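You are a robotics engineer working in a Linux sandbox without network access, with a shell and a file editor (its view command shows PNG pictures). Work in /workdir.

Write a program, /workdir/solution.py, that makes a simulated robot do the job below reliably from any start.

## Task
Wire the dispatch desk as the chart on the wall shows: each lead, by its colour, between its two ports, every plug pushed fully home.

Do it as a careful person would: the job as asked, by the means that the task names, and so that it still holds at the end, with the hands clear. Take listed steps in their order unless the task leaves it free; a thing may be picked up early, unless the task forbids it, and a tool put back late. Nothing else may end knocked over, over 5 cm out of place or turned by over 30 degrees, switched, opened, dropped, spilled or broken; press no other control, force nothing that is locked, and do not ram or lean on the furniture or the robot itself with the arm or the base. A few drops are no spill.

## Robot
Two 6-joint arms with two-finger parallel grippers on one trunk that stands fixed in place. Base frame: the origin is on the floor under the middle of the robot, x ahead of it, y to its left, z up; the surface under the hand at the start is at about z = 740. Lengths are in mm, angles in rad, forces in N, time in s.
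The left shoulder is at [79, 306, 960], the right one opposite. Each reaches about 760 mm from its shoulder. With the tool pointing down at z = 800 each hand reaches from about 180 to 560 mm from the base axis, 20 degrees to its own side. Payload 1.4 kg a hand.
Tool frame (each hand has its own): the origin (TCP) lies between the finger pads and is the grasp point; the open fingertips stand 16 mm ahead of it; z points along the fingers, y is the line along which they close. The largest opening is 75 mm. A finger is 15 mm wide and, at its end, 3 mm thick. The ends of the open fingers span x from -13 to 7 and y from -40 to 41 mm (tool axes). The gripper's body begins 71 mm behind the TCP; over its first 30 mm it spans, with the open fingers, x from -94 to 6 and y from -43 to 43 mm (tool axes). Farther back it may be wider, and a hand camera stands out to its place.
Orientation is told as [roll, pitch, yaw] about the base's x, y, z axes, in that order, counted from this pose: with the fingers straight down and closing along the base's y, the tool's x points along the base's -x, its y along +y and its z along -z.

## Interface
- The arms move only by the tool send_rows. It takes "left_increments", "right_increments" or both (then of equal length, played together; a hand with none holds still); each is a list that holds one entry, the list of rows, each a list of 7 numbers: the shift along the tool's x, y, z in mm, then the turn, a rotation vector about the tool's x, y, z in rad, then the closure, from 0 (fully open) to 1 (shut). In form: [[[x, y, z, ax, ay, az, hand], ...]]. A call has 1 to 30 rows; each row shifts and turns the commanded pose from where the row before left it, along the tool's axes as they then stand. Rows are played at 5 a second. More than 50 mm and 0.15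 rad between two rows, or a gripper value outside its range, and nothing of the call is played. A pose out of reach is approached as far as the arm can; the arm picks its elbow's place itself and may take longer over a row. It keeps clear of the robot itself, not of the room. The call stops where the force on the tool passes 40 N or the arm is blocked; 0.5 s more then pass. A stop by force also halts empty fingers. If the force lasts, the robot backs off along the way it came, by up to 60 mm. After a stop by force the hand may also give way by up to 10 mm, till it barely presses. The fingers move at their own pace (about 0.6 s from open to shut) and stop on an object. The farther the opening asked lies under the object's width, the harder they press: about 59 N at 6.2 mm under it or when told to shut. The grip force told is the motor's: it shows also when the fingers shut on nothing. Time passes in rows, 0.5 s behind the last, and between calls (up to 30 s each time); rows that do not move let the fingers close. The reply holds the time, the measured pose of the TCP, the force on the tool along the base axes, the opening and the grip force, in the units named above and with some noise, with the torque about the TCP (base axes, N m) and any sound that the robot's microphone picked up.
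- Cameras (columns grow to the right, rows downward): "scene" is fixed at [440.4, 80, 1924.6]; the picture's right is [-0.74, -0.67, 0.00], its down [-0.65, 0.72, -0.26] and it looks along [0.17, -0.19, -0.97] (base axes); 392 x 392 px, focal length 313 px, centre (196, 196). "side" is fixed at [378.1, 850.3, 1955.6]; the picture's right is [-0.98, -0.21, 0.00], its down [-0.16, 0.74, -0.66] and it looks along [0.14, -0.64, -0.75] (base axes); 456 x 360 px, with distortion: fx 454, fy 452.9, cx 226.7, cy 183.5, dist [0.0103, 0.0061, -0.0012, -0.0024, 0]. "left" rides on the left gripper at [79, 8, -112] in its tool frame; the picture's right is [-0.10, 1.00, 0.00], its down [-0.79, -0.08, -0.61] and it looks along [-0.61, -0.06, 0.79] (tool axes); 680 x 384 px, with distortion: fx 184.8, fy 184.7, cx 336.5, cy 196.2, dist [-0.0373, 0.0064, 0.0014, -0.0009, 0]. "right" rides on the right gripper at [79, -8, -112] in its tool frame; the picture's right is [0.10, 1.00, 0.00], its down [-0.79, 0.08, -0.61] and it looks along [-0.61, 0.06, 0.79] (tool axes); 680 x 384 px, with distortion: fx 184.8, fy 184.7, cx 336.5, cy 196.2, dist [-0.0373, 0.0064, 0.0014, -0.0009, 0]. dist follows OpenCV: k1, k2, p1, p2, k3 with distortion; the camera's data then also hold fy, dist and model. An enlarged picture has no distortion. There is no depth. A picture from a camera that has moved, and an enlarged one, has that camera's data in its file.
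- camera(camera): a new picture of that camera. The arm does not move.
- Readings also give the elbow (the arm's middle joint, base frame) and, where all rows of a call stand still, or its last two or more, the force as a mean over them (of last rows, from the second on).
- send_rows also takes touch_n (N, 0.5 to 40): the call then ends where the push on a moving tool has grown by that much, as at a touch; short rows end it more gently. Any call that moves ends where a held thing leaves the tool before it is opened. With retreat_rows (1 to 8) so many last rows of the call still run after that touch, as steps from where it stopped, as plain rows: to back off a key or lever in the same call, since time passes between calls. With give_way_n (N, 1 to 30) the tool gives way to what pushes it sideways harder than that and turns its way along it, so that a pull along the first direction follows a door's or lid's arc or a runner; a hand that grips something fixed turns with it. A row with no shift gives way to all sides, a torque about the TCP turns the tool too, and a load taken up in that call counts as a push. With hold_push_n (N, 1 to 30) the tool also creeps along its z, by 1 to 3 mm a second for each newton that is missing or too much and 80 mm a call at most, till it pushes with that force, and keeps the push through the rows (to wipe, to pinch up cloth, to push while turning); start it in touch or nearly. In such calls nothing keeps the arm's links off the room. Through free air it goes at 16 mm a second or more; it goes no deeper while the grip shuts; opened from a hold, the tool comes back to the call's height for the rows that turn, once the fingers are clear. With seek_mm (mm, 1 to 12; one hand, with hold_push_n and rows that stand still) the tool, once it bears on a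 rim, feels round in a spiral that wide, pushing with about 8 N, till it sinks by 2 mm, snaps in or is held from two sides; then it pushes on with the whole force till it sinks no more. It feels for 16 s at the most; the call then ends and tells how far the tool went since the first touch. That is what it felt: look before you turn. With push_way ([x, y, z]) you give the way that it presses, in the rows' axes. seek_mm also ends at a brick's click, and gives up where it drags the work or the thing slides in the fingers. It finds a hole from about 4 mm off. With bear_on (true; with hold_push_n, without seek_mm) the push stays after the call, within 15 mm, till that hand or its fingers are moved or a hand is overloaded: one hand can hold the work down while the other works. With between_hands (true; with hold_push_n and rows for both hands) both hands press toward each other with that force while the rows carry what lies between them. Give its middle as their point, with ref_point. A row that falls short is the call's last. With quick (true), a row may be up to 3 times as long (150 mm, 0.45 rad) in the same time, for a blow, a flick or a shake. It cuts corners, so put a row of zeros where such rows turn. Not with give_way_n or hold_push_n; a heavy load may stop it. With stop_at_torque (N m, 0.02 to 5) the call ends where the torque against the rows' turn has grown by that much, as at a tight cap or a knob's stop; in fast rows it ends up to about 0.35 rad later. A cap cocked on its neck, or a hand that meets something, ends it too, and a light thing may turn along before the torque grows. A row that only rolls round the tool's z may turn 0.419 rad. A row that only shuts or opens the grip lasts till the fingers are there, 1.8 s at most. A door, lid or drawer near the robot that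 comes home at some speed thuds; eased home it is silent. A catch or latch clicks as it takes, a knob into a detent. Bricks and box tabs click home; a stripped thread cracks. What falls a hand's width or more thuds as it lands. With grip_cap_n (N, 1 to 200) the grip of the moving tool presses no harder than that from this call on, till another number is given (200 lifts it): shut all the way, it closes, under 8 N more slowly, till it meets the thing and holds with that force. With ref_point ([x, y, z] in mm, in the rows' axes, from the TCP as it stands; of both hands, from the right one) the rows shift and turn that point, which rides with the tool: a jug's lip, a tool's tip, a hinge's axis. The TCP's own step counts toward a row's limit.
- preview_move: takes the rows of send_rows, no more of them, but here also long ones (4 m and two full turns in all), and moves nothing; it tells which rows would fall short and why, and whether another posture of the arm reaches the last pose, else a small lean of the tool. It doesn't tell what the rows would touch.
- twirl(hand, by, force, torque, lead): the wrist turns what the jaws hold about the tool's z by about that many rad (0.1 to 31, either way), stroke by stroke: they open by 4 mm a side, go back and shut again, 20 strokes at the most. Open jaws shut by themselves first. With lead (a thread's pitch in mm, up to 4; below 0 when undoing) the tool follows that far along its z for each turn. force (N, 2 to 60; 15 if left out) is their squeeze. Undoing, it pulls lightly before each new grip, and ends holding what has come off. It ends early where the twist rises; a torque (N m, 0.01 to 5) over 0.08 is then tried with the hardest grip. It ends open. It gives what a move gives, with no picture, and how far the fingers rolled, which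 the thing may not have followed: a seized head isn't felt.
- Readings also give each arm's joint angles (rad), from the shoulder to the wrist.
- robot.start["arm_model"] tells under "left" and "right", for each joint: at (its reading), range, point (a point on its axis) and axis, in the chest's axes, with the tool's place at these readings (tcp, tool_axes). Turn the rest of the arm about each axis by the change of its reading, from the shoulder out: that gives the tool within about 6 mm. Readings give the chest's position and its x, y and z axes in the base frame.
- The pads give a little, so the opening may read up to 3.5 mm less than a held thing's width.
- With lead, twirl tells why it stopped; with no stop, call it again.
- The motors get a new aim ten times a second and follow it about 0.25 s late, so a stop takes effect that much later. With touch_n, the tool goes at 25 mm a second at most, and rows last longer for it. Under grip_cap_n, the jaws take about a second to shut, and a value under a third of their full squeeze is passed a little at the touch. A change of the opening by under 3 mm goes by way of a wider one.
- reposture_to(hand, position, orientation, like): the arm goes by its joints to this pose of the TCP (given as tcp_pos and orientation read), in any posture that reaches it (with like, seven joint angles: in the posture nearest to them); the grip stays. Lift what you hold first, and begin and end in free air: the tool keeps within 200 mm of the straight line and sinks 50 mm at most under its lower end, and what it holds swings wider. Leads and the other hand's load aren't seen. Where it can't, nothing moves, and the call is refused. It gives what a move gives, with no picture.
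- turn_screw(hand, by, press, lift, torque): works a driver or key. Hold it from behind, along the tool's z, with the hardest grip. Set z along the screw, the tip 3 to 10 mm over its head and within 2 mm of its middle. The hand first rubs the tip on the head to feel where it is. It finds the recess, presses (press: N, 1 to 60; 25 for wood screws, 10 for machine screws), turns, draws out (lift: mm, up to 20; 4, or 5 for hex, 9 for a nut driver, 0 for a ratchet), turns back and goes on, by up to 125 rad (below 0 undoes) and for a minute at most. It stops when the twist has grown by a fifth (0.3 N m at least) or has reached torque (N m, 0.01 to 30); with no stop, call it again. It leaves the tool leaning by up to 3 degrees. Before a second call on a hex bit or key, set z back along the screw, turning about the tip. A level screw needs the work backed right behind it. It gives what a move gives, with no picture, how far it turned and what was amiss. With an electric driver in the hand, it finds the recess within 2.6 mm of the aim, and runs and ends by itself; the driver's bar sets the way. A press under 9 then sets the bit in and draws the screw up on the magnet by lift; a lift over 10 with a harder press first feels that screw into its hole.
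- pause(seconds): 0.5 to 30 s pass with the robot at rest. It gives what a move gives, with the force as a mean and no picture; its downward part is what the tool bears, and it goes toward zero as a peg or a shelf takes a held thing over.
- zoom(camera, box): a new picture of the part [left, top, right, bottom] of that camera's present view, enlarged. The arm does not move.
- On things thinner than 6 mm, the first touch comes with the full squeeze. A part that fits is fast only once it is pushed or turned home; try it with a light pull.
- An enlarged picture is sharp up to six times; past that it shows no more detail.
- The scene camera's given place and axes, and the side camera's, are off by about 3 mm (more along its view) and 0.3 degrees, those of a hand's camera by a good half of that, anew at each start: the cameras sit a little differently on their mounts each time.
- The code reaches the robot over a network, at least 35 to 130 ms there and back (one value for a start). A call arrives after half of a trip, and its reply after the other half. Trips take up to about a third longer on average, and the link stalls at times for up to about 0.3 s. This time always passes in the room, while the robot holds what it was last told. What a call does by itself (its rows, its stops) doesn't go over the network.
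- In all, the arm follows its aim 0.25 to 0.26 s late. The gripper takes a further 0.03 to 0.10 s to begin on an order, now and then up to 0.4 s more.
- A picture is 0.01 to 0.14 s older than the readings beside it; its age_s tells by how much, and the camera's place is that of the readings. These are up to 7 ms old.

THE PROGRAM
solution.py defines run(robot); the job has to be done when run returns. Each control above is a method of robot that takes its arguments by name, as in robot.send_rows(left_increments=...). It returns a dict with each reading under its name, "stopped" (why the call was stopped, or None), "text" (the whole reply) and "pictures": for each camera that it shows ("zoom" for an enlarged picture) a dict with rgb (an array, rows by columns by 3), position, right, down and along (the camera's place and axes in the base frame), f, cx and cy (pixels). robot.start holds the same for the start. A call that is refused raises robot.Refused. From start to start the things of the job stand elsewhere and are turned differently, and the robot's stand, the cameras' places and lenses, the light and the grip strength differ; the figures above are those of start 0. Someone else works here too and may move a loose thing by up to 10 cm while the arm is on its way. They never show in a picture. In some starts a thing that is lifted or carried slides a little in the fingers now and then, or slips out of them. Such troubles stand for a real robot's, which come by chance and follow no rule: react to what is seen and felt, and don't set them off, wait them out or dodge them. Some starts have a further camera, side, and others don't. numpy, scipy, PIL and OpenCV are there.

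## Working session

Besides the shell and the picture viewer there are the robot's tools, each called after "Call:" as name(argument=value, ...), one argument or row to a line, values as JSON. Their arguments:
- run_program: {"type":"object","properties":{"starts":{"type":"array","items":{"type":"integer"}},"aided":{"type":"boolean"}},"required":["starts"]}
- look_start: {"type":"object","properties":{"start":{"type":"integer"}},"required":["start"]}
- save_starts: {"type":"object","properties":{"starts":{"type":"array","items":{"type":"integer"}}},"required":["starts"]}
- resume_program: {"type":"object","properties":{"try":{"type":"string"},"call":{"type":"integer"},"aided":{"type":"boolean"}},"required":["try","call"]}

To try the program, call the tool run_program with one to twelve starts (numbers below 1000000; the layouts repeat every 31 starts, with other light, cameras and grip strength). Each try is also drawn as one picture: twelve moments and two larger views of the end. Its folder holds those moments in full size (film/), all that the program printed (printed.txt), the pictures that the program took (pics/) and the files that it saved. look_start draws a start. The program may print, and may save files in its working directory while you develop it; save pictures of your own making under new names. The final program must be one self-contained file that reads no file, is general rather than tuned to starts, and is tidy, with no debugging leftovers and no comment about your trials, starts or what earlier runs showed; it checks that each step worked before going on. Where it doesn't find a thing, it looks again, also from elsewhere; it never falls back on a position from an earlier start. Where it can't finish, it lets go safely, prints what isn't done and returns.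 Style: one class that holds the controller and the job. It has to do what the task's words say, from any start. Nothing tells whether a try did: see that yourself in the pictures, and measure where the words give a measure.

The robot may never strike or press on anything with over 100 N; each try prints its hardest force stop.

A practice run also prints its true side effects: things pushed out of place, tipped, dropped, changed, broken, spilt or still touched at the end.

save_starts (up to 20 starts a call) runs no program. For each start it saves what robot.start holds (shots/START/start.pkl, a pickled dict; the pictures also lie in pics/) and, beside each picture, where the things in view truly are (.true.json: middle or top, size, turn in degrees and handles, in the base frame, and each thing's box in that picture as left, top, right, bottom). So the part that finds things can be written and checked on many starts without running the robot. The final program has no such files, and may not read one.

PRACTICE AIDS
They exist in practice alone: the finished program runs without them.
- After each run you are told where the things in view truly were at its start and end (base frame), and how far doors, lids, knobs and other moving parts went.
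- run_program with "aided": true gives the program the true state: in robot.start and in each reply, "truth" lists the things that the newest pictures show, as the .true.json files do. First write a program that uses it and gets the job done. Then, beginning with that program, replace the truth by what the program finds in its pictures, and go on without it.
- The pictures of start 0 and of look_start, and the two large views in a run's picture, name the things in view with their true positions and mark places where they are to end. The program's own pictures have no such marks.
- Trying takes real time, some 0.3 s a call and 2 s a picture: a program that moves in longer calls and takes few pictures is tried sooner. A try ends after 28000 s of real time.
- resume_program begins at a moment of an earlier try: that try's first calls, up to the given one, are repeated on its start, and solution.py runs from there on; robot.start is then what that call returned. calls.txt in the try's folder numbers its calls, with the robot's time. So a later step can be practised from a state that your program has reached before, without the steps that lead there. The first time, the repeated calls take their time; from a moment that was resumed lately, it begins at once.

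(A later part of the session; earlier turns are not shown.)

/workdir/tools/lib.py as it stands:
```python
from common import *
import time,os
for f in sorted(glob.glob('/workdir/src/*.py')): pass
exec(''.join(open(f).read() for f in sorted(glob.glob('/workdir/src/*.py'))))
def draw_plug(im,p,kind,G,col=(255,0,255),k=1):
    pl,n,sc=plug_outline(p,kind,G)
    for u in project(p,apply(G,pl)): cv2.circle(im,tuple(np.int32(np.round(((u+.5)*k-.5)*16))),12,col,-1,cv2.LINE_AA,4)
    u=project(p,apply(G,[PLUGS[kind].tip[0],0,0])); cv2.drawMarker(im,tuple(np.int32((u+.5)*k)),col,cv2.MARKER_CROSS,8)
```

Call:
run_program(
  starts=[0,1,2,3],
  aided=true,
)

```text
start 0: the program ran to its end; ended at 222 s after 118 calls; force stops 0; side effects: none; picture: runs/011_start0/film.png
truly, at the start (base frame, mm): white lead middle [298.0, -57.0, 743.0]; white plug middle [285.0, 87.0, 745.0], turned 5.0 degrees; white plug middle [311.0, -201.0, 745.0], turned -175.0 degrees; red lead middle [338.0, -163.0, 743.0]; red plug middle [360.0, 12.0, 746.0], turned -7.0 degrees; red plug middle [317.0, -337.0, 746.0], turned 173.0 degrees; yellow lead middle [463.0, -180.0, 743.0]; yellow plug middle [452.0, -33.0, 746.0], turned 4.0 degrees; yellow plug middle [475.0, -327.0, 746.0], turned -176.0 degrees; black lead middle [371.0, -199.0, 744.0]; black plug middle [284.0, -44.0, 746.0], turned 50.0 degrees; black plug middle [385.0, -379.0, 746.0], turned 177.0 degrees; green lead middle [430.0, -157.0, 742.0]; green plug middle [399.0, 90.0, 745.0], turned 7.0 degrees; green plug middle [460.0, -406.0, 745.0], turned -173.0 degrees; brown order box left inner wall middle [395.0, -480.0, 741.0], turned to -0.0 degrees (shut 90.0, open 0.0)
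truly, at the end (base frame, mm): white lead middle [298.0, -57.0, 743.0]; white plug middle [285.0, 87.0, 745.0], turned 5.0 degrees; white plug middle [311.0, -201.0, 745.0], turned -175.0 degrees; red lead middle [339.0, -161.0, 743.0]; red plug middle [359.0, 13.0, 746.0], turned -9.0 degrees; red plug middle [316.0, -335.0, 746.0], turned 172.0 degrees; yellow lead middle [400.0, -58.0, 756.0]; yellow plug middle [507.0, -20.0, 780.0], turned -90.0 degrees; yellow plug middle [437.0, -140.0, 750.0], turned -108.0 degrees; black lead middle [390.0, -188.0, 746.0]; black plug middle [301.0, -46.0, 750.0], turned 68.0 degrees; black plug middle [392.0, -368.0, 746.0], turned 175.0 degrees; green lead middle [434.0, -158.0, 742.0]; green plug middle [399.0, 89.0, 745.0], turned 8.0 degrees; green plug middle [460.0, -407.0, 745.0], turned -172.0 degrees; small computer middle [595.0, -150.0, 776.0], turned -90.0 degrees
truly, parts that move: brown order box left inner wall turns from 90 (shut) to 0 (open) degrees: -0 at the start, -0 to -0 on the way, -0 at the end; brown order box left front ear turns from 90 (shut) to 0 (open) degrees: -0 at the start, -0 to -0 on the way, -0 at the end
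Setback: the yellow plug is not where it was seen.
Setback: the left arm did not get where it was sent.
, line 1474, in f
    try: r=getattr(DeskWiring,name)(s,*a,**k)
           ~~~~~~~~~~~~~~~~~~~~~~~~^^^^^^^^^^
  File "solution.py", line 1416, in handle
    self.lay_down(hand, port)
    ~~~~~~~~~~~~~^^^^^^^^^^^^
  File "solution.py", line 1474, in f
    try: r=getattr(DeskWiring,name)(s,*a,**k)
           ~~~~~~~~~~~~~~~~~~~~~~~~^^^^^^^^^^
  File "solution.py", line 1299, in lay_down
    self.check_hold(hand)
    ~~~~~~~~~~~~~~~^^^^^^
  File "solution.py", line 1219, in check_hold
    raise Setback("the plug slipped out of the fingers")
<run_path>.Setback: the plug slipped out of the fingers

start 1: the program ran to its end; ended at 3350 s after 2726 calls; force stops 1, the hardest at 40 N; side effects: yellow lead a is still touched; picture: runs/011_start1/film.png
truly, at the start (base frame, mm): white lead middle [292.0, -78.0, 743.0]; white plug middle [313.0, 65.0, 746.0], turned -12.0 degrees; white plug middle [289.0, -222.0, 745.0], turned -177.0 degrees; red lead middle [312.0, -20.0, 743.0]; red plug middle [295.0, 155.0, 746.0], turned 5.0 degrees; red plug middle [331.0, -195.0, 746.0], turned -174.0 degrees; yellow lead middle [376.0, -10.0, 743.0]; yellow plug middle [376.0, 137.0, 746.0], turned 0.0 degrees; yellow plug middle [376.0, -157.0, 746.0], turned 180.0 degrees; black lead middle [409.0, 26.0, 743.0]; black plug middle [411.0, 212.0, 746.0], turned -1.0 degrees; black plug middle [405.0, -159.0, 746.0], turned 179.0 degrees; green lead middle [470.0, -23.0, 742.0]; green plug middle [469.0, 227.0, 745.0], turned 0.0 degrees; green plug middle [472.0, -273.0, 745.0], turned -180.0 degrees; brown order box left inner wall middle [395.0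, -330.0, 741.0], turned to -0.0 degrees (shut 90.0, open 0.0)
truly, at the end (base frame, mm): white lead middle [292.0, -78.0, 743.0]; white plug middle [313.0, 65.0, 745.0], turned -12.0 degrees; white plug middle [289.0, -222.0, 745.0], turned -177.0 degrees; red lead middle [310.0, -20.0, 743.0]; red plug middle [281.0, 153.0, 746.0], turned 14.0 degrees; red plug middle [328.0, -195.0, 746.0], turned -174.0 degrees; yellow lead middle [420.0, 66.0, 766.0]; yellow plug middle [422.0, 123.0, 795.0], turned -171.0 degrees; yellow plug middle [526.0, 80.0, 780.0], turned -95.0 degrees; black lead middle [372.0, 105.0, 754.0]; black plug middle [368.0, 156.0, 746.0], turned -131.0 degrees; black plug middle [519.0, 39.0, 780.0], turned -96.0 degrees; green lead middle [371.0, 159.0, 745.0]; green plug middle [421.0, 371.0, 745.0], turned -48.0 degrees; green plug middle [472.0, -55.0, 745.0], turned -142.0 degrees; small computer middle [606.0, 7.0, 776.0], turned -96.0 degrees
truly, parts that move: brown order box left inner wall turns from 90 (shut) to 0 (open) degrees: -0 at the start, -0 to -0 on the way, -0 at the end; brown order box front wall turns from 90 (shut) to 0 (open) degrees: 0 at the start, 0 to 0 on the way, 0 at the end
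Setback: the fingers did not close on the green plug.
Setback: the black plug did not go into the power.
Setback: the black plug did not go into the power.
Setback: the black plug did not go into the power.
Setback: the black plug did not go into the power.
Setback: the fingers did not close on the green plug.
Setback: the black plug did not go into the power.
Setback: the green plug did not go into the printer.
Setback: the green plug did not go into the printer.
Setback: the green plug did not go into the printer.
Setback: the green plug did not go into the printer.
Setback: the green plug did not go into the printer.
Setback: the black plug did not go into the power.
Setback: the yellow plug did not go into the power.
Setback: the yellow plug did not go into the power.
Setback: the yellow plug did not go into the power.
~~~~~~~~~~~~~^^^^^^^^^^^^
  File "solution.py", line 1474, in f
    try: r=getattr(DeskWiring,name)(s,*a,**k)
           ~~~~~~~~~~~~~~~~~~~~~~~~^^^^^^^^^^
  File "solution.py", line 1298, in lay_down
    self.travel(hand, shifted(tool, UP * 14))
    ~~~~~~~~~~~^^^^^^^^^^^^^^^^^^^^^^^^^^^^^^
  File "solution.py", line 1474, in f
    try: r=getattr(DeskWiring,name)(s,*a,**k)
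           ~~~~~~~~~~~~~~~~~~~~~~~~^^^^^^^^^^
  File "solution.py", line 995, in travel
    raise Setback(f"the {hand.name} arm did not get where it was sent")
<run_path>.Setback: the left arm did not get where it was sent

start 2: the program ran to its end; ended at 914 s after 678 calls; force stops 0; side effects: none; picture: runs/011_start2/film.png
truly, at the start (base frame, mm): white lead middle [255.0, -112.0, 743.0]; white plug middle [259.0, 33.0, 745.0], turned -1.0 degrees; white plug middle [252.0, -256.0, 745.0], turned 179.0 degrees; red lead middle [302.0, -137.0, 743.0]; red plug middle [292.0, 38.0, 746.0], turned 4.0 degrees; red plug middle [315.0, -313.0, 746.0], turned -176.0 degrees; yellow lead middle [326.0, -70.0, 743.0]; yellow plug middle [326.0, 77.0, 746.0], turned 0.0 degrees; yellow plug middle [325.0, -218.0, 746.0], turned 180.0 degrees; black lead middle [356.0, -106.0, 743.0]; black plug middle [363.0, 80.0, 746.0], turned -2.0 degrees; black plug middle [348.0, -292.0, 746.0], turned 178.0 degrees; green lead middle [410.0, -139.0, 742.0]; green plug middle [399.0, 110.0, 745.0], turned 2.0 degrees; green plug middle [421.0, -390.0, 745.0], turned -178.0 degrees; postal scale middle [537.0, -269.0, 780.0], turned -89.0 degrees
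truly, at the end (base frame, mm): white lead middle [255.0, -112.0, 743.0]; white plug middle [259.0, 33.0, 745.0], turned -1.0 degrees; white plug middle [252.0, -256.0, 745.0], turned 179.0 degrees; red lead middle [303.0, -139.0, 743.0]; red plug middle [282.0, 36.0, 746.0], turned 11.0 degrees; red plug middle [314.0, -314.0, 746.0], turned -178.0 degrees; yellow lead middle [217.0, -42.0, 719.0]; yellow plug middle [168.0, -55.0, 600.0], turned -75.0 degrees; yellow plug middle [338.0, -16.0, 747.0], turned 100.0 degrees; black lead middle [362.0, 1.0, 761.0]; black plug middle [455.0, 75.0, 780.0], turned -89.0 degrees; black plug middle [455.0, -78.0, 780.0], turned -92.0 degrees; green lead middle [410.0, -140.0, 742.0]; green plug middle [399.0, 109.0, 745.0], turned 2.0 degrees; green plug middle [424.0, -390.0, 745.0], turned -176.0 degrees; brown order box left front ear middle [276.0, -493.0, 741.0], turned to -0.0 degrees (shut 90.0, open 0.0)
truly, parts that move: brown order box left front ear turns from 90 (shut) to 0 (open) degrees: -0 at the start, -0 to -0 on the way, -0 at the end; brown order box left inner wall turns from 90 (shut) to 0 (open) degrees: -0 at the start, -0 to -0 on the way, -0 at the end
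Setback: the fingers did not close on the green plug.
Setback: the black plug is not where it was seen.
Setback: the black plug is not where it was seen.
Setback: the yellow plug did not go into the power.
Setback: the yellow plug did not go into the power.
Setback: the yellow plug did not go into the power.
Setback: the fingers did not close on the yellow plug.
^^^^^^^^
  File "solution.py", line 1039, in survey
    self.park(hand)
    ~~~~~~~~~^^^^^^
  File "solution.py", line 1000, in park
    self.travel(hand, leaning((235, 470 * hand.side, 1000), 40 * hand.side, 0))
    ~~~~~~~~~~~^^^^^^^^^^^^^^^^^^^^^^^^^^^^^^^^^^^^^^^^^^^^^^^^^^^^^^^^^^^^^^^^
  File "solution.py", line 1474, in f
    try: r=getattr(DeskWiring,name)(s,*a,**k)
           ~~~~~~~~~~~~~~~~~~~~~~~~^^^^^^^^^^
  File "solution.py", line 995, in travel
    raise Setback(f"the {hand.name} arm did not get where it was sent")
<run_path>.Setback: the left arm did not get where it was sent

start 3: the program ran to its end; ended at 4307 s after 3614 calls; force stops 2, the hardest at 46 N; side effects: yellow lead a is still touched; picture: runs/011_start3/film.png
truly, at the start (base frame, mm): white lead middle [285.0, -188.0, 743.0]; white plug middle [276.0, -43.0, 745.0], turned 4.0 degrees; white plug middle [294.0, -333.0, 745.0], turned -176.0 degrees; red lead middle [351.0, -279.0, 743.0]; red plug middle [335.0, -104.0, 746.0], turned 6.0 degrees; red plug middle [369.0, -454.0, 746.0], turned -174.0 degrees; yellow lead middle [376.0, -210.0, 743.0]; yellow plug middle [376.0, -63.0, 746.0], turned 0.0 degrees; yellow plug middle [376.0, -357.0, 746.0], turned 180.0 degrees; black lead middle [408.0, -210.0, 743.0]; black plug middle [407.0, -24.0, 746.0], turned 0.0 degrees; black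 plug middle [407.0, -396.0, 746.0], turned 180.0 degrees; green lead middle [475.0, -176.0, 742.0]; green plug middle [479.0, 73.0, 745.0], turned -1.0 degrees; green plug middle [471.0, -427.0, 745.0], turned 179.0 degrees; thermal printer middle [605.0, 136.0, 808.0], turned -83.0 degrees
truly, at the end (base frame, mm): white lead middle [270.0, -355.0, 718.0]; white plug middle [217.0, -353.0, 604.0], turned 104.0 degrees; white plug middle [393.0, -359.0, 746.0], turned -91.0 degrees; red lead middle [412.0, 57.0, 764.0]; red plug middle [505.0, 94.0, 780.0], turned -83.0 degrees; red plug middle [506.0, 20.0, 780.0], turned -89.0 degrees; yellow lead middle [369.0, -157.0, 751.0]; yellow plug middle [431.0, -187.0, 761.0], turned 66.0 degrees; yellow plug middle [349.0, -183.0, 747.0], turned 54.0 degrees; black lead middle [379.0, -92.0, 753.0]; black plug middle [505.0, -25.0, 779.0], turned -93.0 degrees; black plug middle [427.0, -192.0, 746.0], turned -115.0 degrees; green lead middle [397.0, -28.0, 752.0]; green plug middle [496.0, 152.0, 779.0], turned -80.0 degrees; green plug middle [402.0, -157.0, 749.0], turned 179.0 degrees; small computer middle [670.0, -214.0, 776.0], turned -106.0 degrees
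truly, parts that move: brown order box left inner wall turns from 90 (shut) to 0 (open) degrees: -0 at the start, -0 to -0 on the way, -0 at the end; brown order box left front ear turns from 90 (shut) to 0 (open) degrees: -0 at the start, -0 to -0 on the way, -0 at the end
Setback: the green plug did not go into the computer.
Setback: the green plug did not go into the computer.
Setback: the green plug did not go into the computer.
Setback: the green plug did not go into the computer.
Setback: the black plug did not go into the power.
Setback: the black plug did not go into the computer.
Setback: the right arm was stopped.
Setback: the black plug did not go into the computer.
Setback: the black plug did not go into the computer.
Setback: the black plug did not go into the computer.
Setback: the black plug did not go into the computer.
Setback: the green plug did not go into the computer.
Setback: the black plug did not go into the computer.
Setback: the yellow plug did not go into the computer.
Setback: the yellow plug did not go into the computer.
Setback: the fingers did not close on the yellow plug.
Setback: the green plug did not go into the computer.
Setback: the black plug did not go into the computer.
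Setback: the fingers did not close on the yellow plug.
Setback: the fingers did not close on the yellow plug.
Setback: the green plug did not go into the computer.
Setback: the scale is not where it was.
Setback: the scale is not where it was.
Setback: the scale is not where it was.
Setback: the scale is not where it was.
Setback: the scale is not where it was.
Setback: the right arm was stopped.
~~~~~~~~~~~~^^^^^^^^^^^^
  File "solution.py", line 1474, in f
    try: r=getattr(DeskWiring,name)(s,*a,**k)
           ~~~~~~~~~~~~~~~~~~~~~~~~^^^^^^^^^^
  File "solution.py", line 1298, in lay_down
    self.travel(hand, shifted(tool, UP * 14))
    ~~~~~~~~~~~^^^^^^^^^^^^^^^^^^^^^^^^^^^^^^
  File "solution.py", line 1474, in f
    try: r=getattr(DeskWiring,name)(s,*a,**k)
           ~~~~~~~~~~~~~~~~~~~~~~~~^^^^^^^^^^
  File "solution.py", line 995, in travel
    raise Setback(f"the {hand.name} arm did not get where it was sent")
<run_path>.Setback: the right arm did not get where it was sent
```

```bash
cd /workdir && cut -c1-230 runs/011_start0/trace.txt | head -90; du -sh runs/011*
```

```text
[4 9]  discover -> ['printer', 'power'] cpu 8.4
[11 35]  discover -> ['computer', 'scale'] cpu 6.0
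[16 53] find_devices -> ('printer', array([536.7, 179.8,  10.8])) ('power', array([527.5,  27.2,  -0. ])) ('computer', array([ 529.2, -145.8,    0.3])) ('scale', array([ 515.2, -314.8,   -0.6])) [ 0.08 -1.99 -0.58 -1.86 -0.85 -1.8
[19 53] survey -> green/usb_c:(455 -404 -82 m0.82),(455 -404 -82 m0.83),(394 92 97 m0.99) green/usb_a:(455 -409 -83 m0.99),(455 -409 -83 m0.99),(394 91 97 m0.76) red/barrel:(311 -339 -97 m1.00),(355 12 83 m0.99) black/barrel:(379 
[19 53] handle yellow power NET ('right', 40.0, 0, 18.0) 0 [447. -34. 746.] 95
[21 65]   look_at_lying -> net 0.99 [460.47 -27.   748.22   0.32  -0.19  94.67] TRUE [452.0, -33.0, 746.0] yaw 94.0 tilt 90 computer [595.0, -150.0] 0.0 
[27 73]   grip -> 0.0 13.2 z 1.7 [-1.2, -0.3, 0.4] 
[28 74]  measure_hold [ 24.95   0.   -10.76  -0.     0.    -0.  ]
[29 74]  measure_hold -> 0.68 [22.7   1.53 -7.52 -0.26 -5.5   1.08] 
[31 80]   look_at_port -> [-57.    -5.15  29.42] [528.31  30.17   0.41] TRUE [440.0, -25.0, 807.0] yaw -1.0 tilt 85 computer [595.0, -150.0] 0.0 
[35 84]   look_at_port -> [-8.13 -0.1   0.39] [529.09  30.54   0.63] TRUE [489.0, -21.0, 778.0] yaw 0.0 tilt 86 computer [595.0, -150.0] 0.0 
[38 88]  aim -> (0, 0) [-3.36  0.13 -0.06] [-1.2, -1.0, 0.3] 
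[39 89]   press -> F 0.0 [-2.18  0.13  0.19] [-0.12  0.04 -0.15] [-0.1, 0.5, 0.7] TRUE [494.0, -18.0, 778.0] yaw -1.0 tilt 86 computer [595.0, -150.0] 0.0 
[40 90]   press -> F 0.0 [-1.4   0.28  0.24] [-0.12  0.09 -0.03] [-1.5, -1.0, -0.1] TRUE [494.0, -18.0, 778.0] yaw -1.0 tilt 86 computer [595.0, -150.0] 0.0 
[41 91]   press -> F 0.0 [-1.23  0.05  0.1 ] [-0.32  0.2  -0.04] [-1.5, -1.6, 0.4] TRUE [495.0, -18.0, 778.0] yaw -1.0 tilt 85 computer [595.0, -150.0] 0.0 
[42 92]   press -> F 1.5 [-1.42 -0.91 -1.36] [-0.07  0.52  0.13] [-2.6, -1.7, 0.4] TRUE [495.0, -19.0, 777.0] yaw 0.0 tilt 85 computer [595.0, -150.0] 0.0 
[43 93]   press -> F 3.0 [-1.91 -1.57 -2.2 ] [-0.28  0.73  0.08] [-3.1, -1.4, 0.1] TRUE [495.0, -19.0, 777.0] yaw 0.0 tilt 85 computer [595.0, -150.0] 0.0 
[44 94]   press -> F 4.5 [-2.57 -2.04 -3.04] [-0.39  0.83 -0.02] [-5.7, -1.6, -1.0] TRUE [495.0, -19.0, 778.0] yaw 0.0 tilt 85 computer [595.0, -150.0] 0.0 
[45 96]   press -> F 6.0 [-3.13 -2.83 -3.81] [-0.49  0.86 -0.01] [-5.3, 0.6, 0.2] TRUE [495.0, -19.0, 777.0] yaw 0.0 tilt 85 computer [595.0, -150.0] 0.0 
[46 97]   press -> F 7.5 [-3.52 -3.45 -5.02] [-0.56  1.08 -0.19] [-7.6, -1.5, -1.3] TRUE [495.0, -19.0, 778.0] yaw 0.0 tilt 85 computer [595.0, -150.0] 0.0 
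[47 98]   press -> F 9.0 [-4.19 -4.08 -6.04] [-0.72  1.17 -0.21] [-13.5, -3.7, 0.1] TRUE [495.0, -19.0, 778.0] yaw 0.0 tilt 85 computer [595.0, -150.0] 0.0 
[48 100]   press -> F 10.5 [-4.5  -4.65 -6.47] [-0.77  0.99 -0.34] [-11.2, -0.9, -1.0] TRUE [495.0, -19.0, 778.0] yaw 0.0 tilt 86 computer [595.0, -150.0] 0.0 
[49 101]   press -> F 12.0 [-4.97 -5.39 -7.29] [-0.88  1.08 -0.38] [-10.5, -1.5, -0.8] TRUE [495.0, -19.0, 778.0] yaw 0.0 tilt 86 computer [595.0, -150.0] 0.0 
[50 102]    ! ['stopped in row 3 (right hand): the arm was blocked; the commanded pose is now the measured one']
[50 102]   press -> F 13.5 [-8.61 -2.6  -4.53] [-0.56  2.27  0.52] [-0.3, -0.3, 0.2] TRUE [487.0, -21.0, 774.0] yaw 0.0 tilt 83 computer [595.0, -150.0] 0.0 
[51 103]   press -> F 0.0 [-2.16 -1.24 -5.89] [ 0.33 -1.24 -0.28] [0.0, -0.3, -0.3] TRUE [494.0, -22.0, 771.0] yaw -1.0 tilt 87 computer [595.0, -150.0] 0.0 
[51 103]  push_home -> False 
[52 104]   press -> F 0.0 [-1.49 -1.82 -5.32] [ 0.23 -1.12 -0.34] [-2.2, -0.7, 0.3] TRUE [494.0, -22.0, 772.0] yaw -1.0 tilt 87 computer [595.0, -150.0] 0.0 
[53 106]   press -> F -1.5 [-2.57 -1.99 -4.73] [-0.   -0.78 -0.23] [3.1, 2.1, -1.1] TRUE [493.0, -22.0, 771.0] yaw -1.0 tilt 86 computer [595.0, -150.0] 0.0 
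[54 106]   press -> F -0.8 [-1.74 -1.67 -4.33] [-0.04 -1.   -0.46] [-0.5, -1.0, -0.4] TRUE [494.0, -23.0, 772.0] yaw -1.0 tilt 87 computer [595.0, -150.0] 0.0 
[55 108]   press -> F -2.2 [-6.08 -1.68 -5.96] [-0.35 -0.1  -0.14] [0.4, -0.6, 0.6] TRUE [490.0, -24.0, 770.0] yaw -1.0 tilt 85 computer [595.0, -150.0] 0.0 
[56 109]  measure_hold [22.27  1.18 -7.38 -0.27 -5.53  1.07]
[57 109]  measure_hold -> 0.68 [20.35  0.6  -7.78 -0.05 -2.99  0.22] 
[60 111]   look_at_port -> [-12.1    2.66   4.77] [530.64  30.08   0.69] TRUE [487.0, -17.0, 782.0] yaw 0.0 tilt 89 computer [595.0, -150.0] 0.0 
[67 119]  aim -> (0, 0) [-3.96  0.73  0.15] [-3.9, 0.4, 4.4] 
[68 120]   press -> F 0.0 [-3.86  0.73  0.15] [0.07 0.4  0.19] [-4.9, -0.5, 5.9] TRUE [495.0, -19.0, 778.0] yaw 0.0 tilt 88 computer [595.0, -150.0] 0.0 
[69 121]   press -> F 1.5 [-4.13  0.04 -0.68] [-0.14  0.59  0.31] [-7.4, -0.9, 4.3] TRUE [495.0, -19.0, 778.0] yaw 1.0 tilt 88 computer [595.0, -150.0] 0.0 
[70 122]   press -> F 3.0 [-4.44 -1.   -1.55] [-0.23  0.45  0.26] [-7.9, -0.5, 5.1] TRUE [495.0, -19.0, 778.0] yaw 1.0 tilt 88 computer [595.0, -150.0] 0.0 
[71 123]   press -> F 4.5 [-4.8  -1.57 -2.37] [-0.44  0.6   0.2 ] [-8.8, -0.5, 5.8] TRUE [496.0, -19.0, 778.0] yaw 1.0 tilt 88 computer [595.0, -150.0] 0.0 
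[72 125]   press -> F 6.0 [-4.84 -2.6  -2.99] [-0.5   0.64  0.02] [-10.9, -1.2, 5.9] TRUE [496.0, -19.0, 779.0] yaw 1.0 tilt 88 computer [595.0, -150.0] 0.0 
[73 126]   press -> F 7.5 [-4.98 -3.19 -3.16] [-0.64  0.61  0.12] [-10.3, -0.6, 6.4] TRUE [497.0, -20.0, 779.0] yaw 1.0 tilt 88 computer [595.0, -150.0] 0.0 
[74 127]    ! ['heard: snap']
[74 127]   press -> F 9.0 [ 4.22 -4.54 -2.07] [ 0.83 -1.07 -0.48] [-4.5, 4.2, -1.7] TRUE [507.0, -20.0, 780.0] yaw 0.0 tilt 90 computer [595.0, -150.0] 0.0 
[75 129]   press -> F 0.0 [ 7.73 -0.29  3.48] [ 0.71 -1.23 -0.2 ] [1.2, 2.9, 0.0] TRUE [507.0, -20.0, 780.0] yaw 0.0 tilt 89 computer [595.0, -150.0] 0.0 
[75 129]  push_home -> True 
[76 131]   grip -> 25.2 25.1 z 34.3 [-1.4, 0.0, 0.1] 
[81 138] survey -> green/usb_c:(460 -401 -82 m0.80),(460 -402 -82 m0.80),(400 94 97 m0.98) green/usb_a:(460 -406 -83 m0.99),(460 -406 -83 m0.99),(400 94 97 m0.78) red/barrel:(316 -337 -97 m1.00),(360 14 83 m0.99) black/barrel:(384
[81 138] handle yellow computer NET ('left', 40.0, 0, 18.0) 109 [508. -21. 746.] -1
[83 151]   look_at_lying -> net 0.44 [527.61 -22.75 745.64  -1.71   5.37   8.75] TRUE [507.0, -20.0, 780.0] yaw 0.0 tilt 90 computer [595.0, -150.0] 0.0 
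[83 151]   SETBACK the yellow plug is not where it was seen
[84 153]   grip -> 40.0 40.0 z 48.7 [0.1, 0.0, 0.8] 
[89 160] survey -> green/usb_c:(460 -401 -82 m0.80),(460 -402 -82 m0.78),(400 94 97 m0.98) green/usb_a:(460 -406 -83 m0.98),(460 -406 -83 m0.98),(400 94 97 m0.79) red/barrel:(316 -337 -97 m1.00),(360 14 83 m0.99) black/barrel:(384
[89 160] handle yellow computer NET ('right', 40.0, 0, 7) 129 [ 452. -229.  746.] -55
[91 171]   look_at_lying -> net 0.98 [ 464.82 -222.66  747.6     1.99    1.11  -54.1 ] TRUE [452.0, -232.0, 746.0] yaw -55.0 tilt 90 scale [585.0, -320.0] -1.0 
[96 178]   grip -> 0.0 13.2 z 1.1 [0.1, -0.9, 0.1] 
[97 180]   resting_place -> [384. -87. 746.] -40 cpu 1.5
[101 188]    grip -> 25.2 25.4 z 2.4 [-0.6, -0.4, 1.8] 
[106 195] survey -> green/usb_c:(465 -398 -82 m0.83),(465 -398 -82 m0.83),(405 97 97 m0.98) green/usb_a:(465 -403 -83 m0.99),(465 -403 -83 m0.99),(404 97 97 m0.78) red/barrel:(320 -334 -97 m1.00),(365 17 83 m0.90) black/barrel:(39
[106 195] handle yellow computer NET ('left', 40.0, 0, 18.0) 129 [ 363. -110.  746.] -56
[108 208]   look_at_lying -> net 0.98 [ 366.33 -109.56  751.67    1.09    3.67  -56.02] TRUE [359.0, -116.0, 746.0] yaw -56.0 tilt 89 computer [595.0, -150.0] 0.0 
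[114 215]   grip -> 0.0 13.8 z 5.8 [-0.3, -0.9, 1.8] 
[115 217]  measure_hold [ 24.95   0.   -11.52  -0.     0.     0.  ]
[116 217]  measure_hold -> 0.6 [ 24.95   0.   -11.52  -0.     0.     0.  ] 
[117 219]    ! ['heard: thud', 'stopped in row 4 (left hand): the held thing left the tool; the commanded pose is now the measured one']
[117 219]    SETBACK the left arm did not get where it was sent
[117 219]   resting_place -> [389. -87. 746.] -40 cpu 1.7
[118 222]   SETBACK the plug slipped out of the fingers
[118 222] Traceback (most recent call last):
  File "solution.py", line 1408, in handle
    self.plug_in(hand, port)
    ~~~~~~~~~~~~^^^^^^^^^^^^
  File "solution.py", line 1372, in plug_in
    self.bring(hand, port)
    ~~~~~~~~~~^^^^^^^^^^^^
  File "solution.py", line 1474, in f
    try: r=getattr(DeskWiring,name)(s,*a,**k)
           ~~~~~~~~~~~~~~~~~~~~~~~~^^^^^^^^^^
  File "solution.py", line 1332, in bring
    self.travel(hand, self.tool_at(hand, port, (-55, toward, 35)))
    ~~~~~~~~~~~^^^^^^^^^^^^^^^^^^^^^^^^^^^^^^^^^^^^^^^^^^^^^^^^^^^
  File "solution.py", line 1474, in f
    try: r=getattr(DeskWiring,name)(s,*a,**k)
           ~~~~~~~~~~~~~~~~~~~~~~~~^^^^^^^^^^
  File "solution.py", line 995, in travel
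    raise Setback(f"the {hand.name} arm did not get where it was sent")
<run_path>.Setback: the left arm did not get where it was sent

During handling of the above exception, another exception occurred:

Traceback (most recent call last):
24M	runs/011_start0
163M	runs/011_start1
59M	runs/011_start2
254M	runs/011_start3
```

```bash
cd /workdir
cat >> tools/lib.py <<'E'
def load(run):
    log,moves,st=pickle.load(open(f'/workdir/runs/{run}/log.pkl','rb')); return log,moves,st
def pic(e):
    p=dict(e['picture']); p['rgb']=cv2.imdecode(np.frombuffer(e['png'],np.uint8),1); return p
def true_plug(e,colour,near):
    T=[t for t in e['truth'] or [] if t['name']==colour+' plug']
    return min(T,key=lambda t:np.linalg.norm(t['centre']-near)) if T else None
def sheet(ims,cols,out,scale=1.0):
    h=max(i.shape[0] for i in ims); w=max(i.shape[1] for i in ims); rows=-(-len(ims)//cols)
    M=np.zeros((rows*h,cols*w,3),np.uint8)
    for k,i in enumerate(ims): M[k//cols*h:k//cols*h+i.shape[0],k%cols*w:k%cols*w+i.shape[1]]=i
    if scale!=1: M=cv2.resize(M,None,fx=scale,fy=scale,interpolation=cv2.INTER_AREA)
    cv2.imwrite(out,M[:,:,::-1])
def label(im,t,flip=True):
    im=np.ascontiguousarray(im[::-1,::-1] if flip else im)
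    cv2.putText(im,t,(4,16),0,0.5,(0,0,0),3); cv2.putText(im,t,(4,16),0,0.5,(0,255,255),1); return im
E
cat > tools/t20.py <<'E'
from lib import *
log,moves,st=load(sys.argv[1]); ns=[int(a) for a in sys.argv[2:]]
ims=[]
for e in log:
    if e['n'] in ns:
        p=pic(e); im=p['rgb'].copy()
        if e['plug']: draw_plug(im,p,e['plug']['kind'],e['plug']['in_camera'])
        ims.append(label(im,f"{e['n']} {e['stack'][-1]}",e['name']!='scene'))
sheet(ims,2,'view/a.png')
E
python tools/t20.py 011_start0 29 31 35 57 60 116
```

```text
(no output)
```

View /workdir/view/a.png

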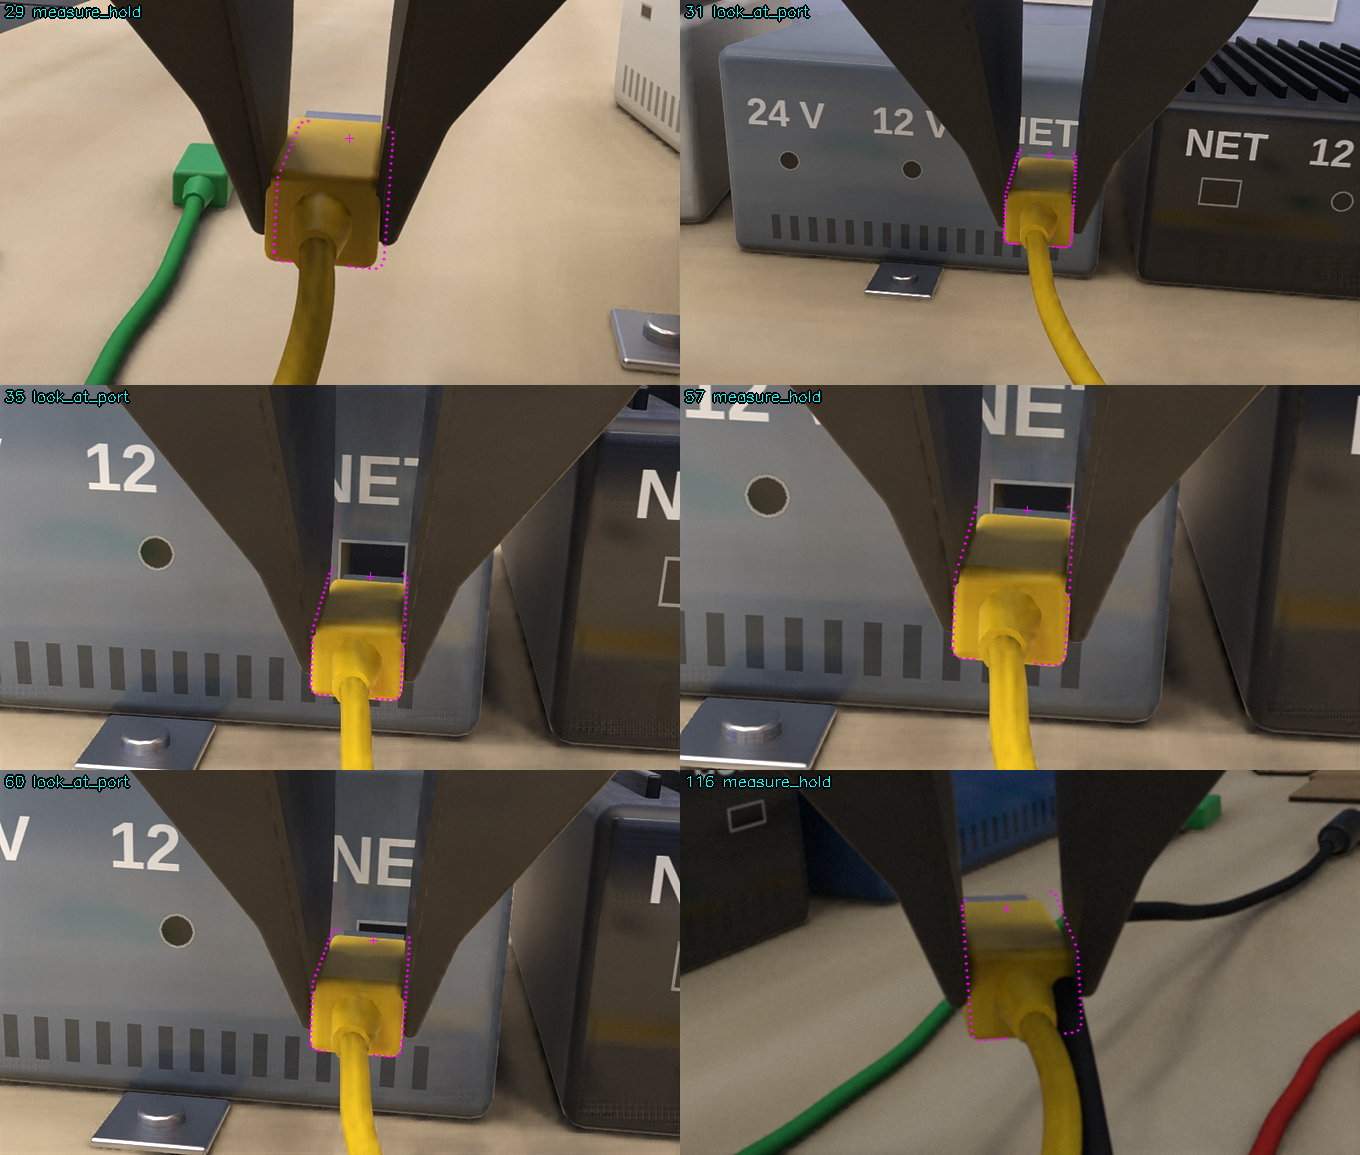

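```bash
cd /workdir && cat > tools/cond.py <<'E'
import sys,re
L=open(f'runs/{sys.argv[1]}/trace.txt').read().split('\n'); a,b=map(int,sys.argv[2:4]); pat=sys.argv[4] if len(sys.argv)>4 else 'handle|SETBACK|!|push_home|resting|measure_hold ->'
for l in L:
    m=re.match(r'\[(\d+) ',l)
    if m and a<=int(m[1])<=b and re.search(pat,l): print(re.sub(r'\.0\b','',re.sub(r' +',' ',l))[:170])
E
python tools/cond.py 011_start1 0 9999 'handle|SETBACK|heard|push_home -> True' | head -70
```

```text
[17 48] handle green computer USB 1 ('right', 40, 0, 18) 93 [ 475. -273. 745.] -89
[23 66] SETBACK the fingers did not close on the green plug
[29 75] handle black computer 12 V ('left', 40, 0, 18) 0 [ 413. -162. 746.] -90
[67 132] ! ['heard: snap', 'stopped in row 3 (left hand): the arm was blocked; the commanded pose is now the measured one']
[68 133] push_home -> True 
[74 142] handle black power 12 V ('left', 40, 0, 18) 0 [425. 248. 746.] 82
[254 361] handle black power 12 V ('left', 40, 0, 18) 0 [424. 177. 746.] 9
[431 576] handle black power 12 V ('left', 40, 0, 18) 0 [429. 157. 746.] 8
[617 793] handle black power 12 V ('left', 40, 0, 18) 0 [428. 144. 746.] 6
[798 1007] handle green computer USB 1 ('right', 40, 0, 18) 0 [ 464. -274. 745.] -89
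[804 1025] SETBACK the fingers did not close on the green plug
[810 1034] handle black power 12 V ('left', 40, 0, 18) 60 [412. 178. 746.] 10
[982 1244] handle green printer USB ('left', 0, 0, 14) 144 [457. 228. 745.] 91
[999 1279] handle green printer USB ('left', 40, 0, 18) 0 [396. 354. 745.] 82
[1156 1472] handle green printer USB ('left', 40, 0, 18) 0 [411. 337. 745.] 11
[1330 1682] handle green printer USB ('left', 40, 0, 18) 0 [395. 377. 745.] 29
[1492 1878] handle green printer USB ('left', 40, 0, 18) 60 [421. 343. 745.] 3
[1659 2080] handle green printer USB ('left', 40, 0, 18) 60 [402. 363. 745.] 16
[1820 2276] handle black power 12 V ('left', 40, 0, 18) 0 [421. 166. 746.] 23
[2004 2496] handle yellow computer NET ('left', 40, 0, 18) 0 [ 370. -157. 746.] -89
[2136 2660] ! ['heard: snap', 'stopped in row 3 (left hand): the arm was blocked; the commanded pose is now the measured one']
[2137 2661] push_home -> True 
[2143 2670] handle yellow power NET ('left', 40, 0, 18) 5 [377. 180. 746.] 72
[2302 2855] handle yellow power NET ('left', 40, 0, 18) 0 [393. 151. 746.] 25
[2525 3118] handle yellow power NET ('left', 40, 0, 18) 105 [392. 141. 746.] 25
[2726 3350] SETBACK the left arm did not get where it was sent
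```

```bash
cd /workdir && python tools/cond.py 011_start1 10 135 '.' | sed 's/computer.*//' | grep -v survey | cut -c1-150
```

```text
[11 35] discover -> ['scale'] cpu 4.4
[14 48] find_devices -> ('printer', array([524.2, 328.6, -1.1])) ('power', array([506.7, 172.1, -0.3])) ('
[17 48] handle green 
[19 60] look_at_lying -> usb_a 0.94 [ 487.25 -276.26 741.77 -1.25 -0.41 -90.09] TRUE [472, -273, 745] yaw -90 tilt 90 
[23 66] grip -> 0 0 z 6.8 [-1.6, 0.2, 3.7] 
[23 66] SETBACK the fingers did not close on the green plug
[24 68] grip -> 12 12 z 7 [0.2, 1.3, 3.7] 
[29 75] handle black 
[32 87] look_at_lying -> barrel 0.86 [ 389.03 -168.05 741.34 -1.56 -5.46 -89.98] TRUE [405, -159, 746] yaw -91 tilt 90 scale [593, -181] -5 
[37 95] grip -> 0 10.5 z -1.9 [-1.1, 2, 1.8] 
[38 97] measure_hold [ 24.94 0.03 -14.07 0. 0. 0. ]
[39 97] measure_hold -> 0.98 [20.97 -0.14 -9.52 0.06 -1.36 -1.21] 
[41 101] look_at_port -> [-56.46 -2.05 29.66] [505.73 -2.05 0.07] TRUE [436, 20, 811] yaw 0 tilt 91 
[45 106] look_at_port -> [-7.38 -0.54 2.76] [506.06 -2.24 -0.05] TRUE [485, 21, 784] yaw 1 tilt 92 
[52 113] aim -> (0, 0) [-2.28 0.81 -0.39] [-0.8, 1.3, 0.4] 
[53 114] press -> F 0 [-0.04 -0.3 0.57] [-0.06 -0.38 0.09] [-1, 1.1, 1.2] TRUE [493, 22, 782] yaw 2 tilt 92 
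[54 116] press -> F 0 [ 1.97 -0.63 0.55] [-0.09 -0.49 0.28] [-0.9, -0.3, 0.2] TRUE [494, 21, 782] yaw 2 tilt 92 
[55 116] press -> F 0 [ 3.37 -0.61 1.24] [-0.18 -0.6 0.21] [-1.2, 1.1, 0.2] TRUE [496, 21, 782] yaw 2 tilt 92 
[56 118] press -> F 0 [ 4.13 -0.73 0.56] [-0.18 -0.49 0.21] [-1.9, 0.9, 0.6] TRUE [497, 21, 782] yaw 2 tilt 92 
[57 119] press -> F 0 [ 4.3 -0.64 0.47] [-0.1 -0.31 0.17] [-1.3, 0.4, -0.2] TRUE [497, 21, 782] yaw 2 tilt 92 
[58 120] press -> F 1.5 [ 4.48 0.22 -0.45] [-0.08 -0.01 0.03] [-0.1, -1.7, -0.7] TRUE [497, 21, 781] yaw 1 tilt 92 
[59 121] press -> F 3 [ 5. 1.29 -3.34] [0.12 0.12 0.03] [-2.9, 1.2, -2] TRUE [498, 21, 779] yaw 1 tilt 92 
[60 122] press -> F 4.5 [ 5.55 2.22 -4.13] [0.37 0.19 0.12] [-4, 0.4, -1.6] TRUE [499, 21, 779] yaw 1 tilt 92 
[61 124] press -> F 6 [ 6.26 3.27 -4.8 ] [0.57 0.43 0.29] [-7.5, 1.2, -1.7] TRUE [500, 21, 779] yaw 1 tilt 92 
[62 125] press -> F 6 [ 6.36 3.17 -4.72] [0.57 0.43 0.29] [-6.2, 2.3, -0.5] TRUE [500, 21, 779] yaw 1 tilt 92 
[63 126] press -> F 7.5 [ 6.39 4.26 -5.1 ] [0.6 0.45 0.2 ] [-5.3, -1.1, -1.6] TRUE [500, 21, 779] yaw 1 tilt 91 
[64 127] press -> F 9 [ 6.01 5.25 -6. ] [0.68 0.62 0.44] [-9, 1.6, -3.2] TRUE [501, 21, 779] yaw 1 tilt 92 
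[65 129] press -> F 10.5 [ 6.38 5.92 -6.64] [0.93 0.58 0.41] [-8.8, 0.7, -1.8] TRUE [502, 21, 779] yaw 1 tilt 92 
[66 130] press -> F 12 [ 6.29 6.97 -7.55] [0.96 0.71 0.43] [-12, 0.5, -3.1] TRUE [502, 21, 779] yaw 1 tilt 92 
[67 132] ! ['heard: snap', 'stopped in row 3 (left hand): the arm was blocked; the commanded pose is now the measured one']
[67 132] press -> F 13.5 [17.1 5.68 -1.95] [-0.56 -0.76 0.97] [0.9, 0.5, -0.4] TRUE [509, 26, 779] yaw 2 tilt 92 
[68 133] press -> F 0 [17.2 5.43 -1.59] [-0.21 -0.33 0.22] [1.6, -2, -2] TRUE [509, 27, 779] yaw 2 tilt 92 
[68 133] push_home -> True 
[69 134] grip -> 22.5 22.7 z 32.2 [-0.5, 0.6, -0.8] 
[74 142] handle black power 12 V ('left', 40, 0, 18) 0 [425. 248. 746.] 82
[76 153] look_at_lying -> barrel 0.86 [409.94 249.67 743.47 2.34 -4.15 80.4 ] TRUE [421, 248, 746] yaw 81 tilt 90 printer [627, 331] -1 
[81 160] grip -> 0 10.3 z 0.2 [-0.4, -0.7, 1.9] 
[82 162] measure_hold [ 24.94 0. -14.05 0. -0. 0. ]
[83 162] measure_hold -> 0.96 [ 23.23 0.72 -10.22 0.05 -1.06 0.57] 
[85 166] look_at_port -> [-54.19 -9.05 33.39] [504.56 169.12 -0.51] TRUE [438, 165, 814] yaw 2 tilt 88 
[89 171] look_at_port -> [-8.09 -3.21 1.2 ] [504.25 172.43 0.11] TRUE [484, 172, 782] yaw 1 tilt 89 
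[93 176] aim -> (0, 0) [-1.97 -0.03 0.45] [-1.8, -0.2, 1.1] 
[94 177] press -> F 0 [-1.67 0.54 -0.75] [ 0.06 -0.05 -0.02] [-0.9, 0, -0.5] TRUE [491, 176, 780] yaw 1 tilt 89 
[95 178] press -> F 1.5 [3.07 0.27 2.29] [-0.08 -0.23 0.08] [-1.4, -0.6, -0.4] TRUE [496, 175, 784] yaw 0 tilt 89 
[96 179] press -> F 1.5 [ 3.87 0.84 -0.9 ] [0.07 0.27 0.14] [-2.3, 0.8, -1.1] TRUE [497, 175, 781] yaw 1 tilt 88 
[97 180] press -> F 1.5 [ 4.08 0.85 -0.91] [0.07 0.27 0.14] [-2.4, -0.8, -0.9] TRUE [497, 175, 781] yaw 1 tilt 88 
[98 182] press -> F 3 [ 3.61 1.47 -0.9 ] [0.02 0.41 0.2 ] [-1, 0, -1.4] TRUE [497, 175, 781] yaw 1 tilt 88 
[99 183] press -> F 4.5 [ 3.57 2.1 -2.41] [0.12 0.43 0.05] [-4.2, 0.4, -1.9] TRUE [498, 175, 781] yaw 1 tilt 88 
[100 184] press -> F 6 [ 3.09 2.83 -3.11] [0.16 0.62 0.12] [-4.1, -0.4, -1.7] TRUE [499, 175, 781] yaw 1 tilt 88 
[101 185] press -> F 7.5 [ 2.95 3.37 -4.04] [0.23 0.64 0.17] [-4.2, -0.8, -3.3] TRUE [499, 175, 781] yaw 1 tilt 88 
[102 187] press -> F 9 [ 2.64 3.86 -4.83] [0.31 0.6 0.27] [-6.8, 0, -2.6] TRUE [500, 175, 781] yaw 1 tilt 89 
[103 188] ! ['stopped in row 3 (left hand): the arm was blocked; the commanded pose is now the measured one']
[103 188] press -> F 10.5 [ 8.4 0.19 -0.1 ] [-0.22 -0.2 0.15] [0.3, -1.7, 1.6] TRUE [501, 175, 781] yaw 1 tilt 88 
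[104 189] press -> F 0 [8.5 0.3 0.19] [-0.13 -0.2 0.11] [-1.1, -0.3, -0.3] TRUE [501, 175, 781] yaw 1 tilt 88 
[104 189] push_home -> False 
[105 190] press -> F 0 [ 8.13 -0.38 0.45] [-0.13 -0.32 0.06] [2.3, -1.2, -2] TRUE [501, 175, 781] yaw 1 tilt 88 
[106 192] press -> F -1.5 [ 8.09 -2.07 1.22] [-0.51 -0.85 -0.07] [3, -0.3, -1.3] TRUE [500, 175, 780] yaw 1 tilt 89 
[107 193] press -> F -3 [ 8.41 -3.25 2.32] [-0.58 -0.87 -0.12] [4.3, -1.3, -0.2] TRUE [500, 175, 781] yaw 1 tilt 89 
[108 194] press -> F -4.5 [-21.8 3.95 -14.96] [ 1.71 5.36 -0.47] [-0.9, 0.2, -0.2] TRUE [467, 182, 765] yaw 5 tilt 82 printer [627, 331] -1 
[109 196] measure_hold [ 23.16 0.59 -10.38 0.05 -1.06 0.57]
[110 196] measure_hold -> 1 [ 24.26 0.46 -10.83 0.14 -0.99 0.35] 
[113 198] look_at_port -> [-7.43 -2.54 0.83] [504.22 173.09 0.06] TRUE [484, 173, 782] yaw 1 tilt 89 
[117 203] aim -> (0, 0) [-1.74 0.41 -0.26] [-0.2, 0.1, 0.6] 
[118 204] press -> F 0 [-0.58 0.02 0.53] [0.02 0.27 0.04] [-1.6, 0.3, -0.5] TRUE [491, 175, 782] yaw 1 tilt 88 
[119 205] press -> F 0 [1.03 0.24 0.16] [-0.02 0.16 0.12] [-1.1, 0.4, -0.1] TRUE [492, 176, 782] yaw 1 tilt 88 
[120 206] press -> F 0 [ 2.4 0.84 -1.2 ] [0.02 0.28 0.15] [-1.1, 0.4, 0.3] TRUE [493, 176, 780] yaw 1 tilt 88 printer [627, 331] -1 
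[121 207] press -> F 0 [ 3.29 0.64 -0.44] [0.02 0.28 0.15] [-2.1, -0.4, -1.2] TRUE [494, 176, 781] yaw 1 tilt 88 
[122 208] press -> F 0 [ 3.16 0.56 -0.78] [0.03 0.39 0.16] [-0.6, 0.1, -0.1] TRUE [494, 176, 781] yaw 1 tilt 88 
[123 209] press -> F 1.5 [ 4.4 0.25 -1.46] [-0.04 0.43 -0.13] [-1.7, 0.3, -0.4] TRUE [496, 175, 781] yaw 1 tilt 88 
[124 210] press -> F 1.5 [ 5.09 0.54 -1.28] [-0.04 0.43 -0.13] [-3, 0.2, -0.9] TRUE [497, 175, 781] yaw 1 tilt 88 
[125 212] press -> F 1.5 [ 5.09 0.54 -1.38] [-0.04 0.43 -0.13] [-2.1, 0.7, -0.5] TRUE [497, 175, 781] yaw 1 tilt 88 
[126 213] press -> F 3 [ 4.81 1.59 -2.19] [ 0.21 0.67 -0.11] [-3, -0.5, -1.4] TRUE [498, 175, 781] yaw 1 tilt 88 
[127 214] press -> F 4.5 [ 5.56 1.84 -2.75] [ 0.11 0.7 -0.09] [-1.9, -0.7, -1.7] TRUE [499, 175, 781] yaw 1 tilt 88 
[128 215] press -> F 4.5 [ 5.56 2.21 -3.13] [ 0.2 0.69 -0.02] [-3.8, -0.7, -0.7] TRUE [499, 175, 781] yaw 1 tilt 88 
[129 216] press -> F 6 [ 4.68 2.61 -3.74] [ 0.27 0.94 -0.03] [-4.4, 1.3, -1.8] TRUE [499, 175, 781] yaw 1 tilt 88 
[130 218] press -> F 7.5 [ 3.7 3.25 -4.71] [0.35 1.12 0.02] [-6.9, 1.3, -2.3] TRUE [499, 175, 781] yaw 1 tilt 88 
[131 219] press -> F 9 [ 4.56 3.78 -4.8 ] [ 0.32 0.75 -0.02] [-8.2, 0.5, -5.1] TRUE [501, 175, 781] yaw 1 tilt 88 
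[132 220] press -> F 9 [ 4.36 3.79 -5.28] [ 0.32 0.75 -0.02] [-8, 0.7, -2.6] TRUE [501, 175, 781] yaw 1 tilt 88 
[133 222] ! ['stopped in row 3 (left hand): the arm was blocked; the commanded pose is now the measured one']
[133 222] press -> F 10.5 [ 9.39 -0.09 -0.66] [-0.2 0.01 -0.19] [-0.5, -1.9, 0.4] TRUE [501, 175, 781] yaw 1 tilt 88 
[134 223] press -> F 0 [ 9.72 0.08 -0.41] [-0.11 -0.11 -0.12] [-0.1, -1.2, 0.4] TRUE [501, 175, 781] yaw 1 tilt 88 
[134 223] push_home -> False 
[135 224] press -> F 0 [ 9.54 -0.04 0.23] [-0.34 -0.62 -0.25] [4.3, -1.7, -1.7] TRUE [501, 175, 781] yaw 1 tilt 89 
```

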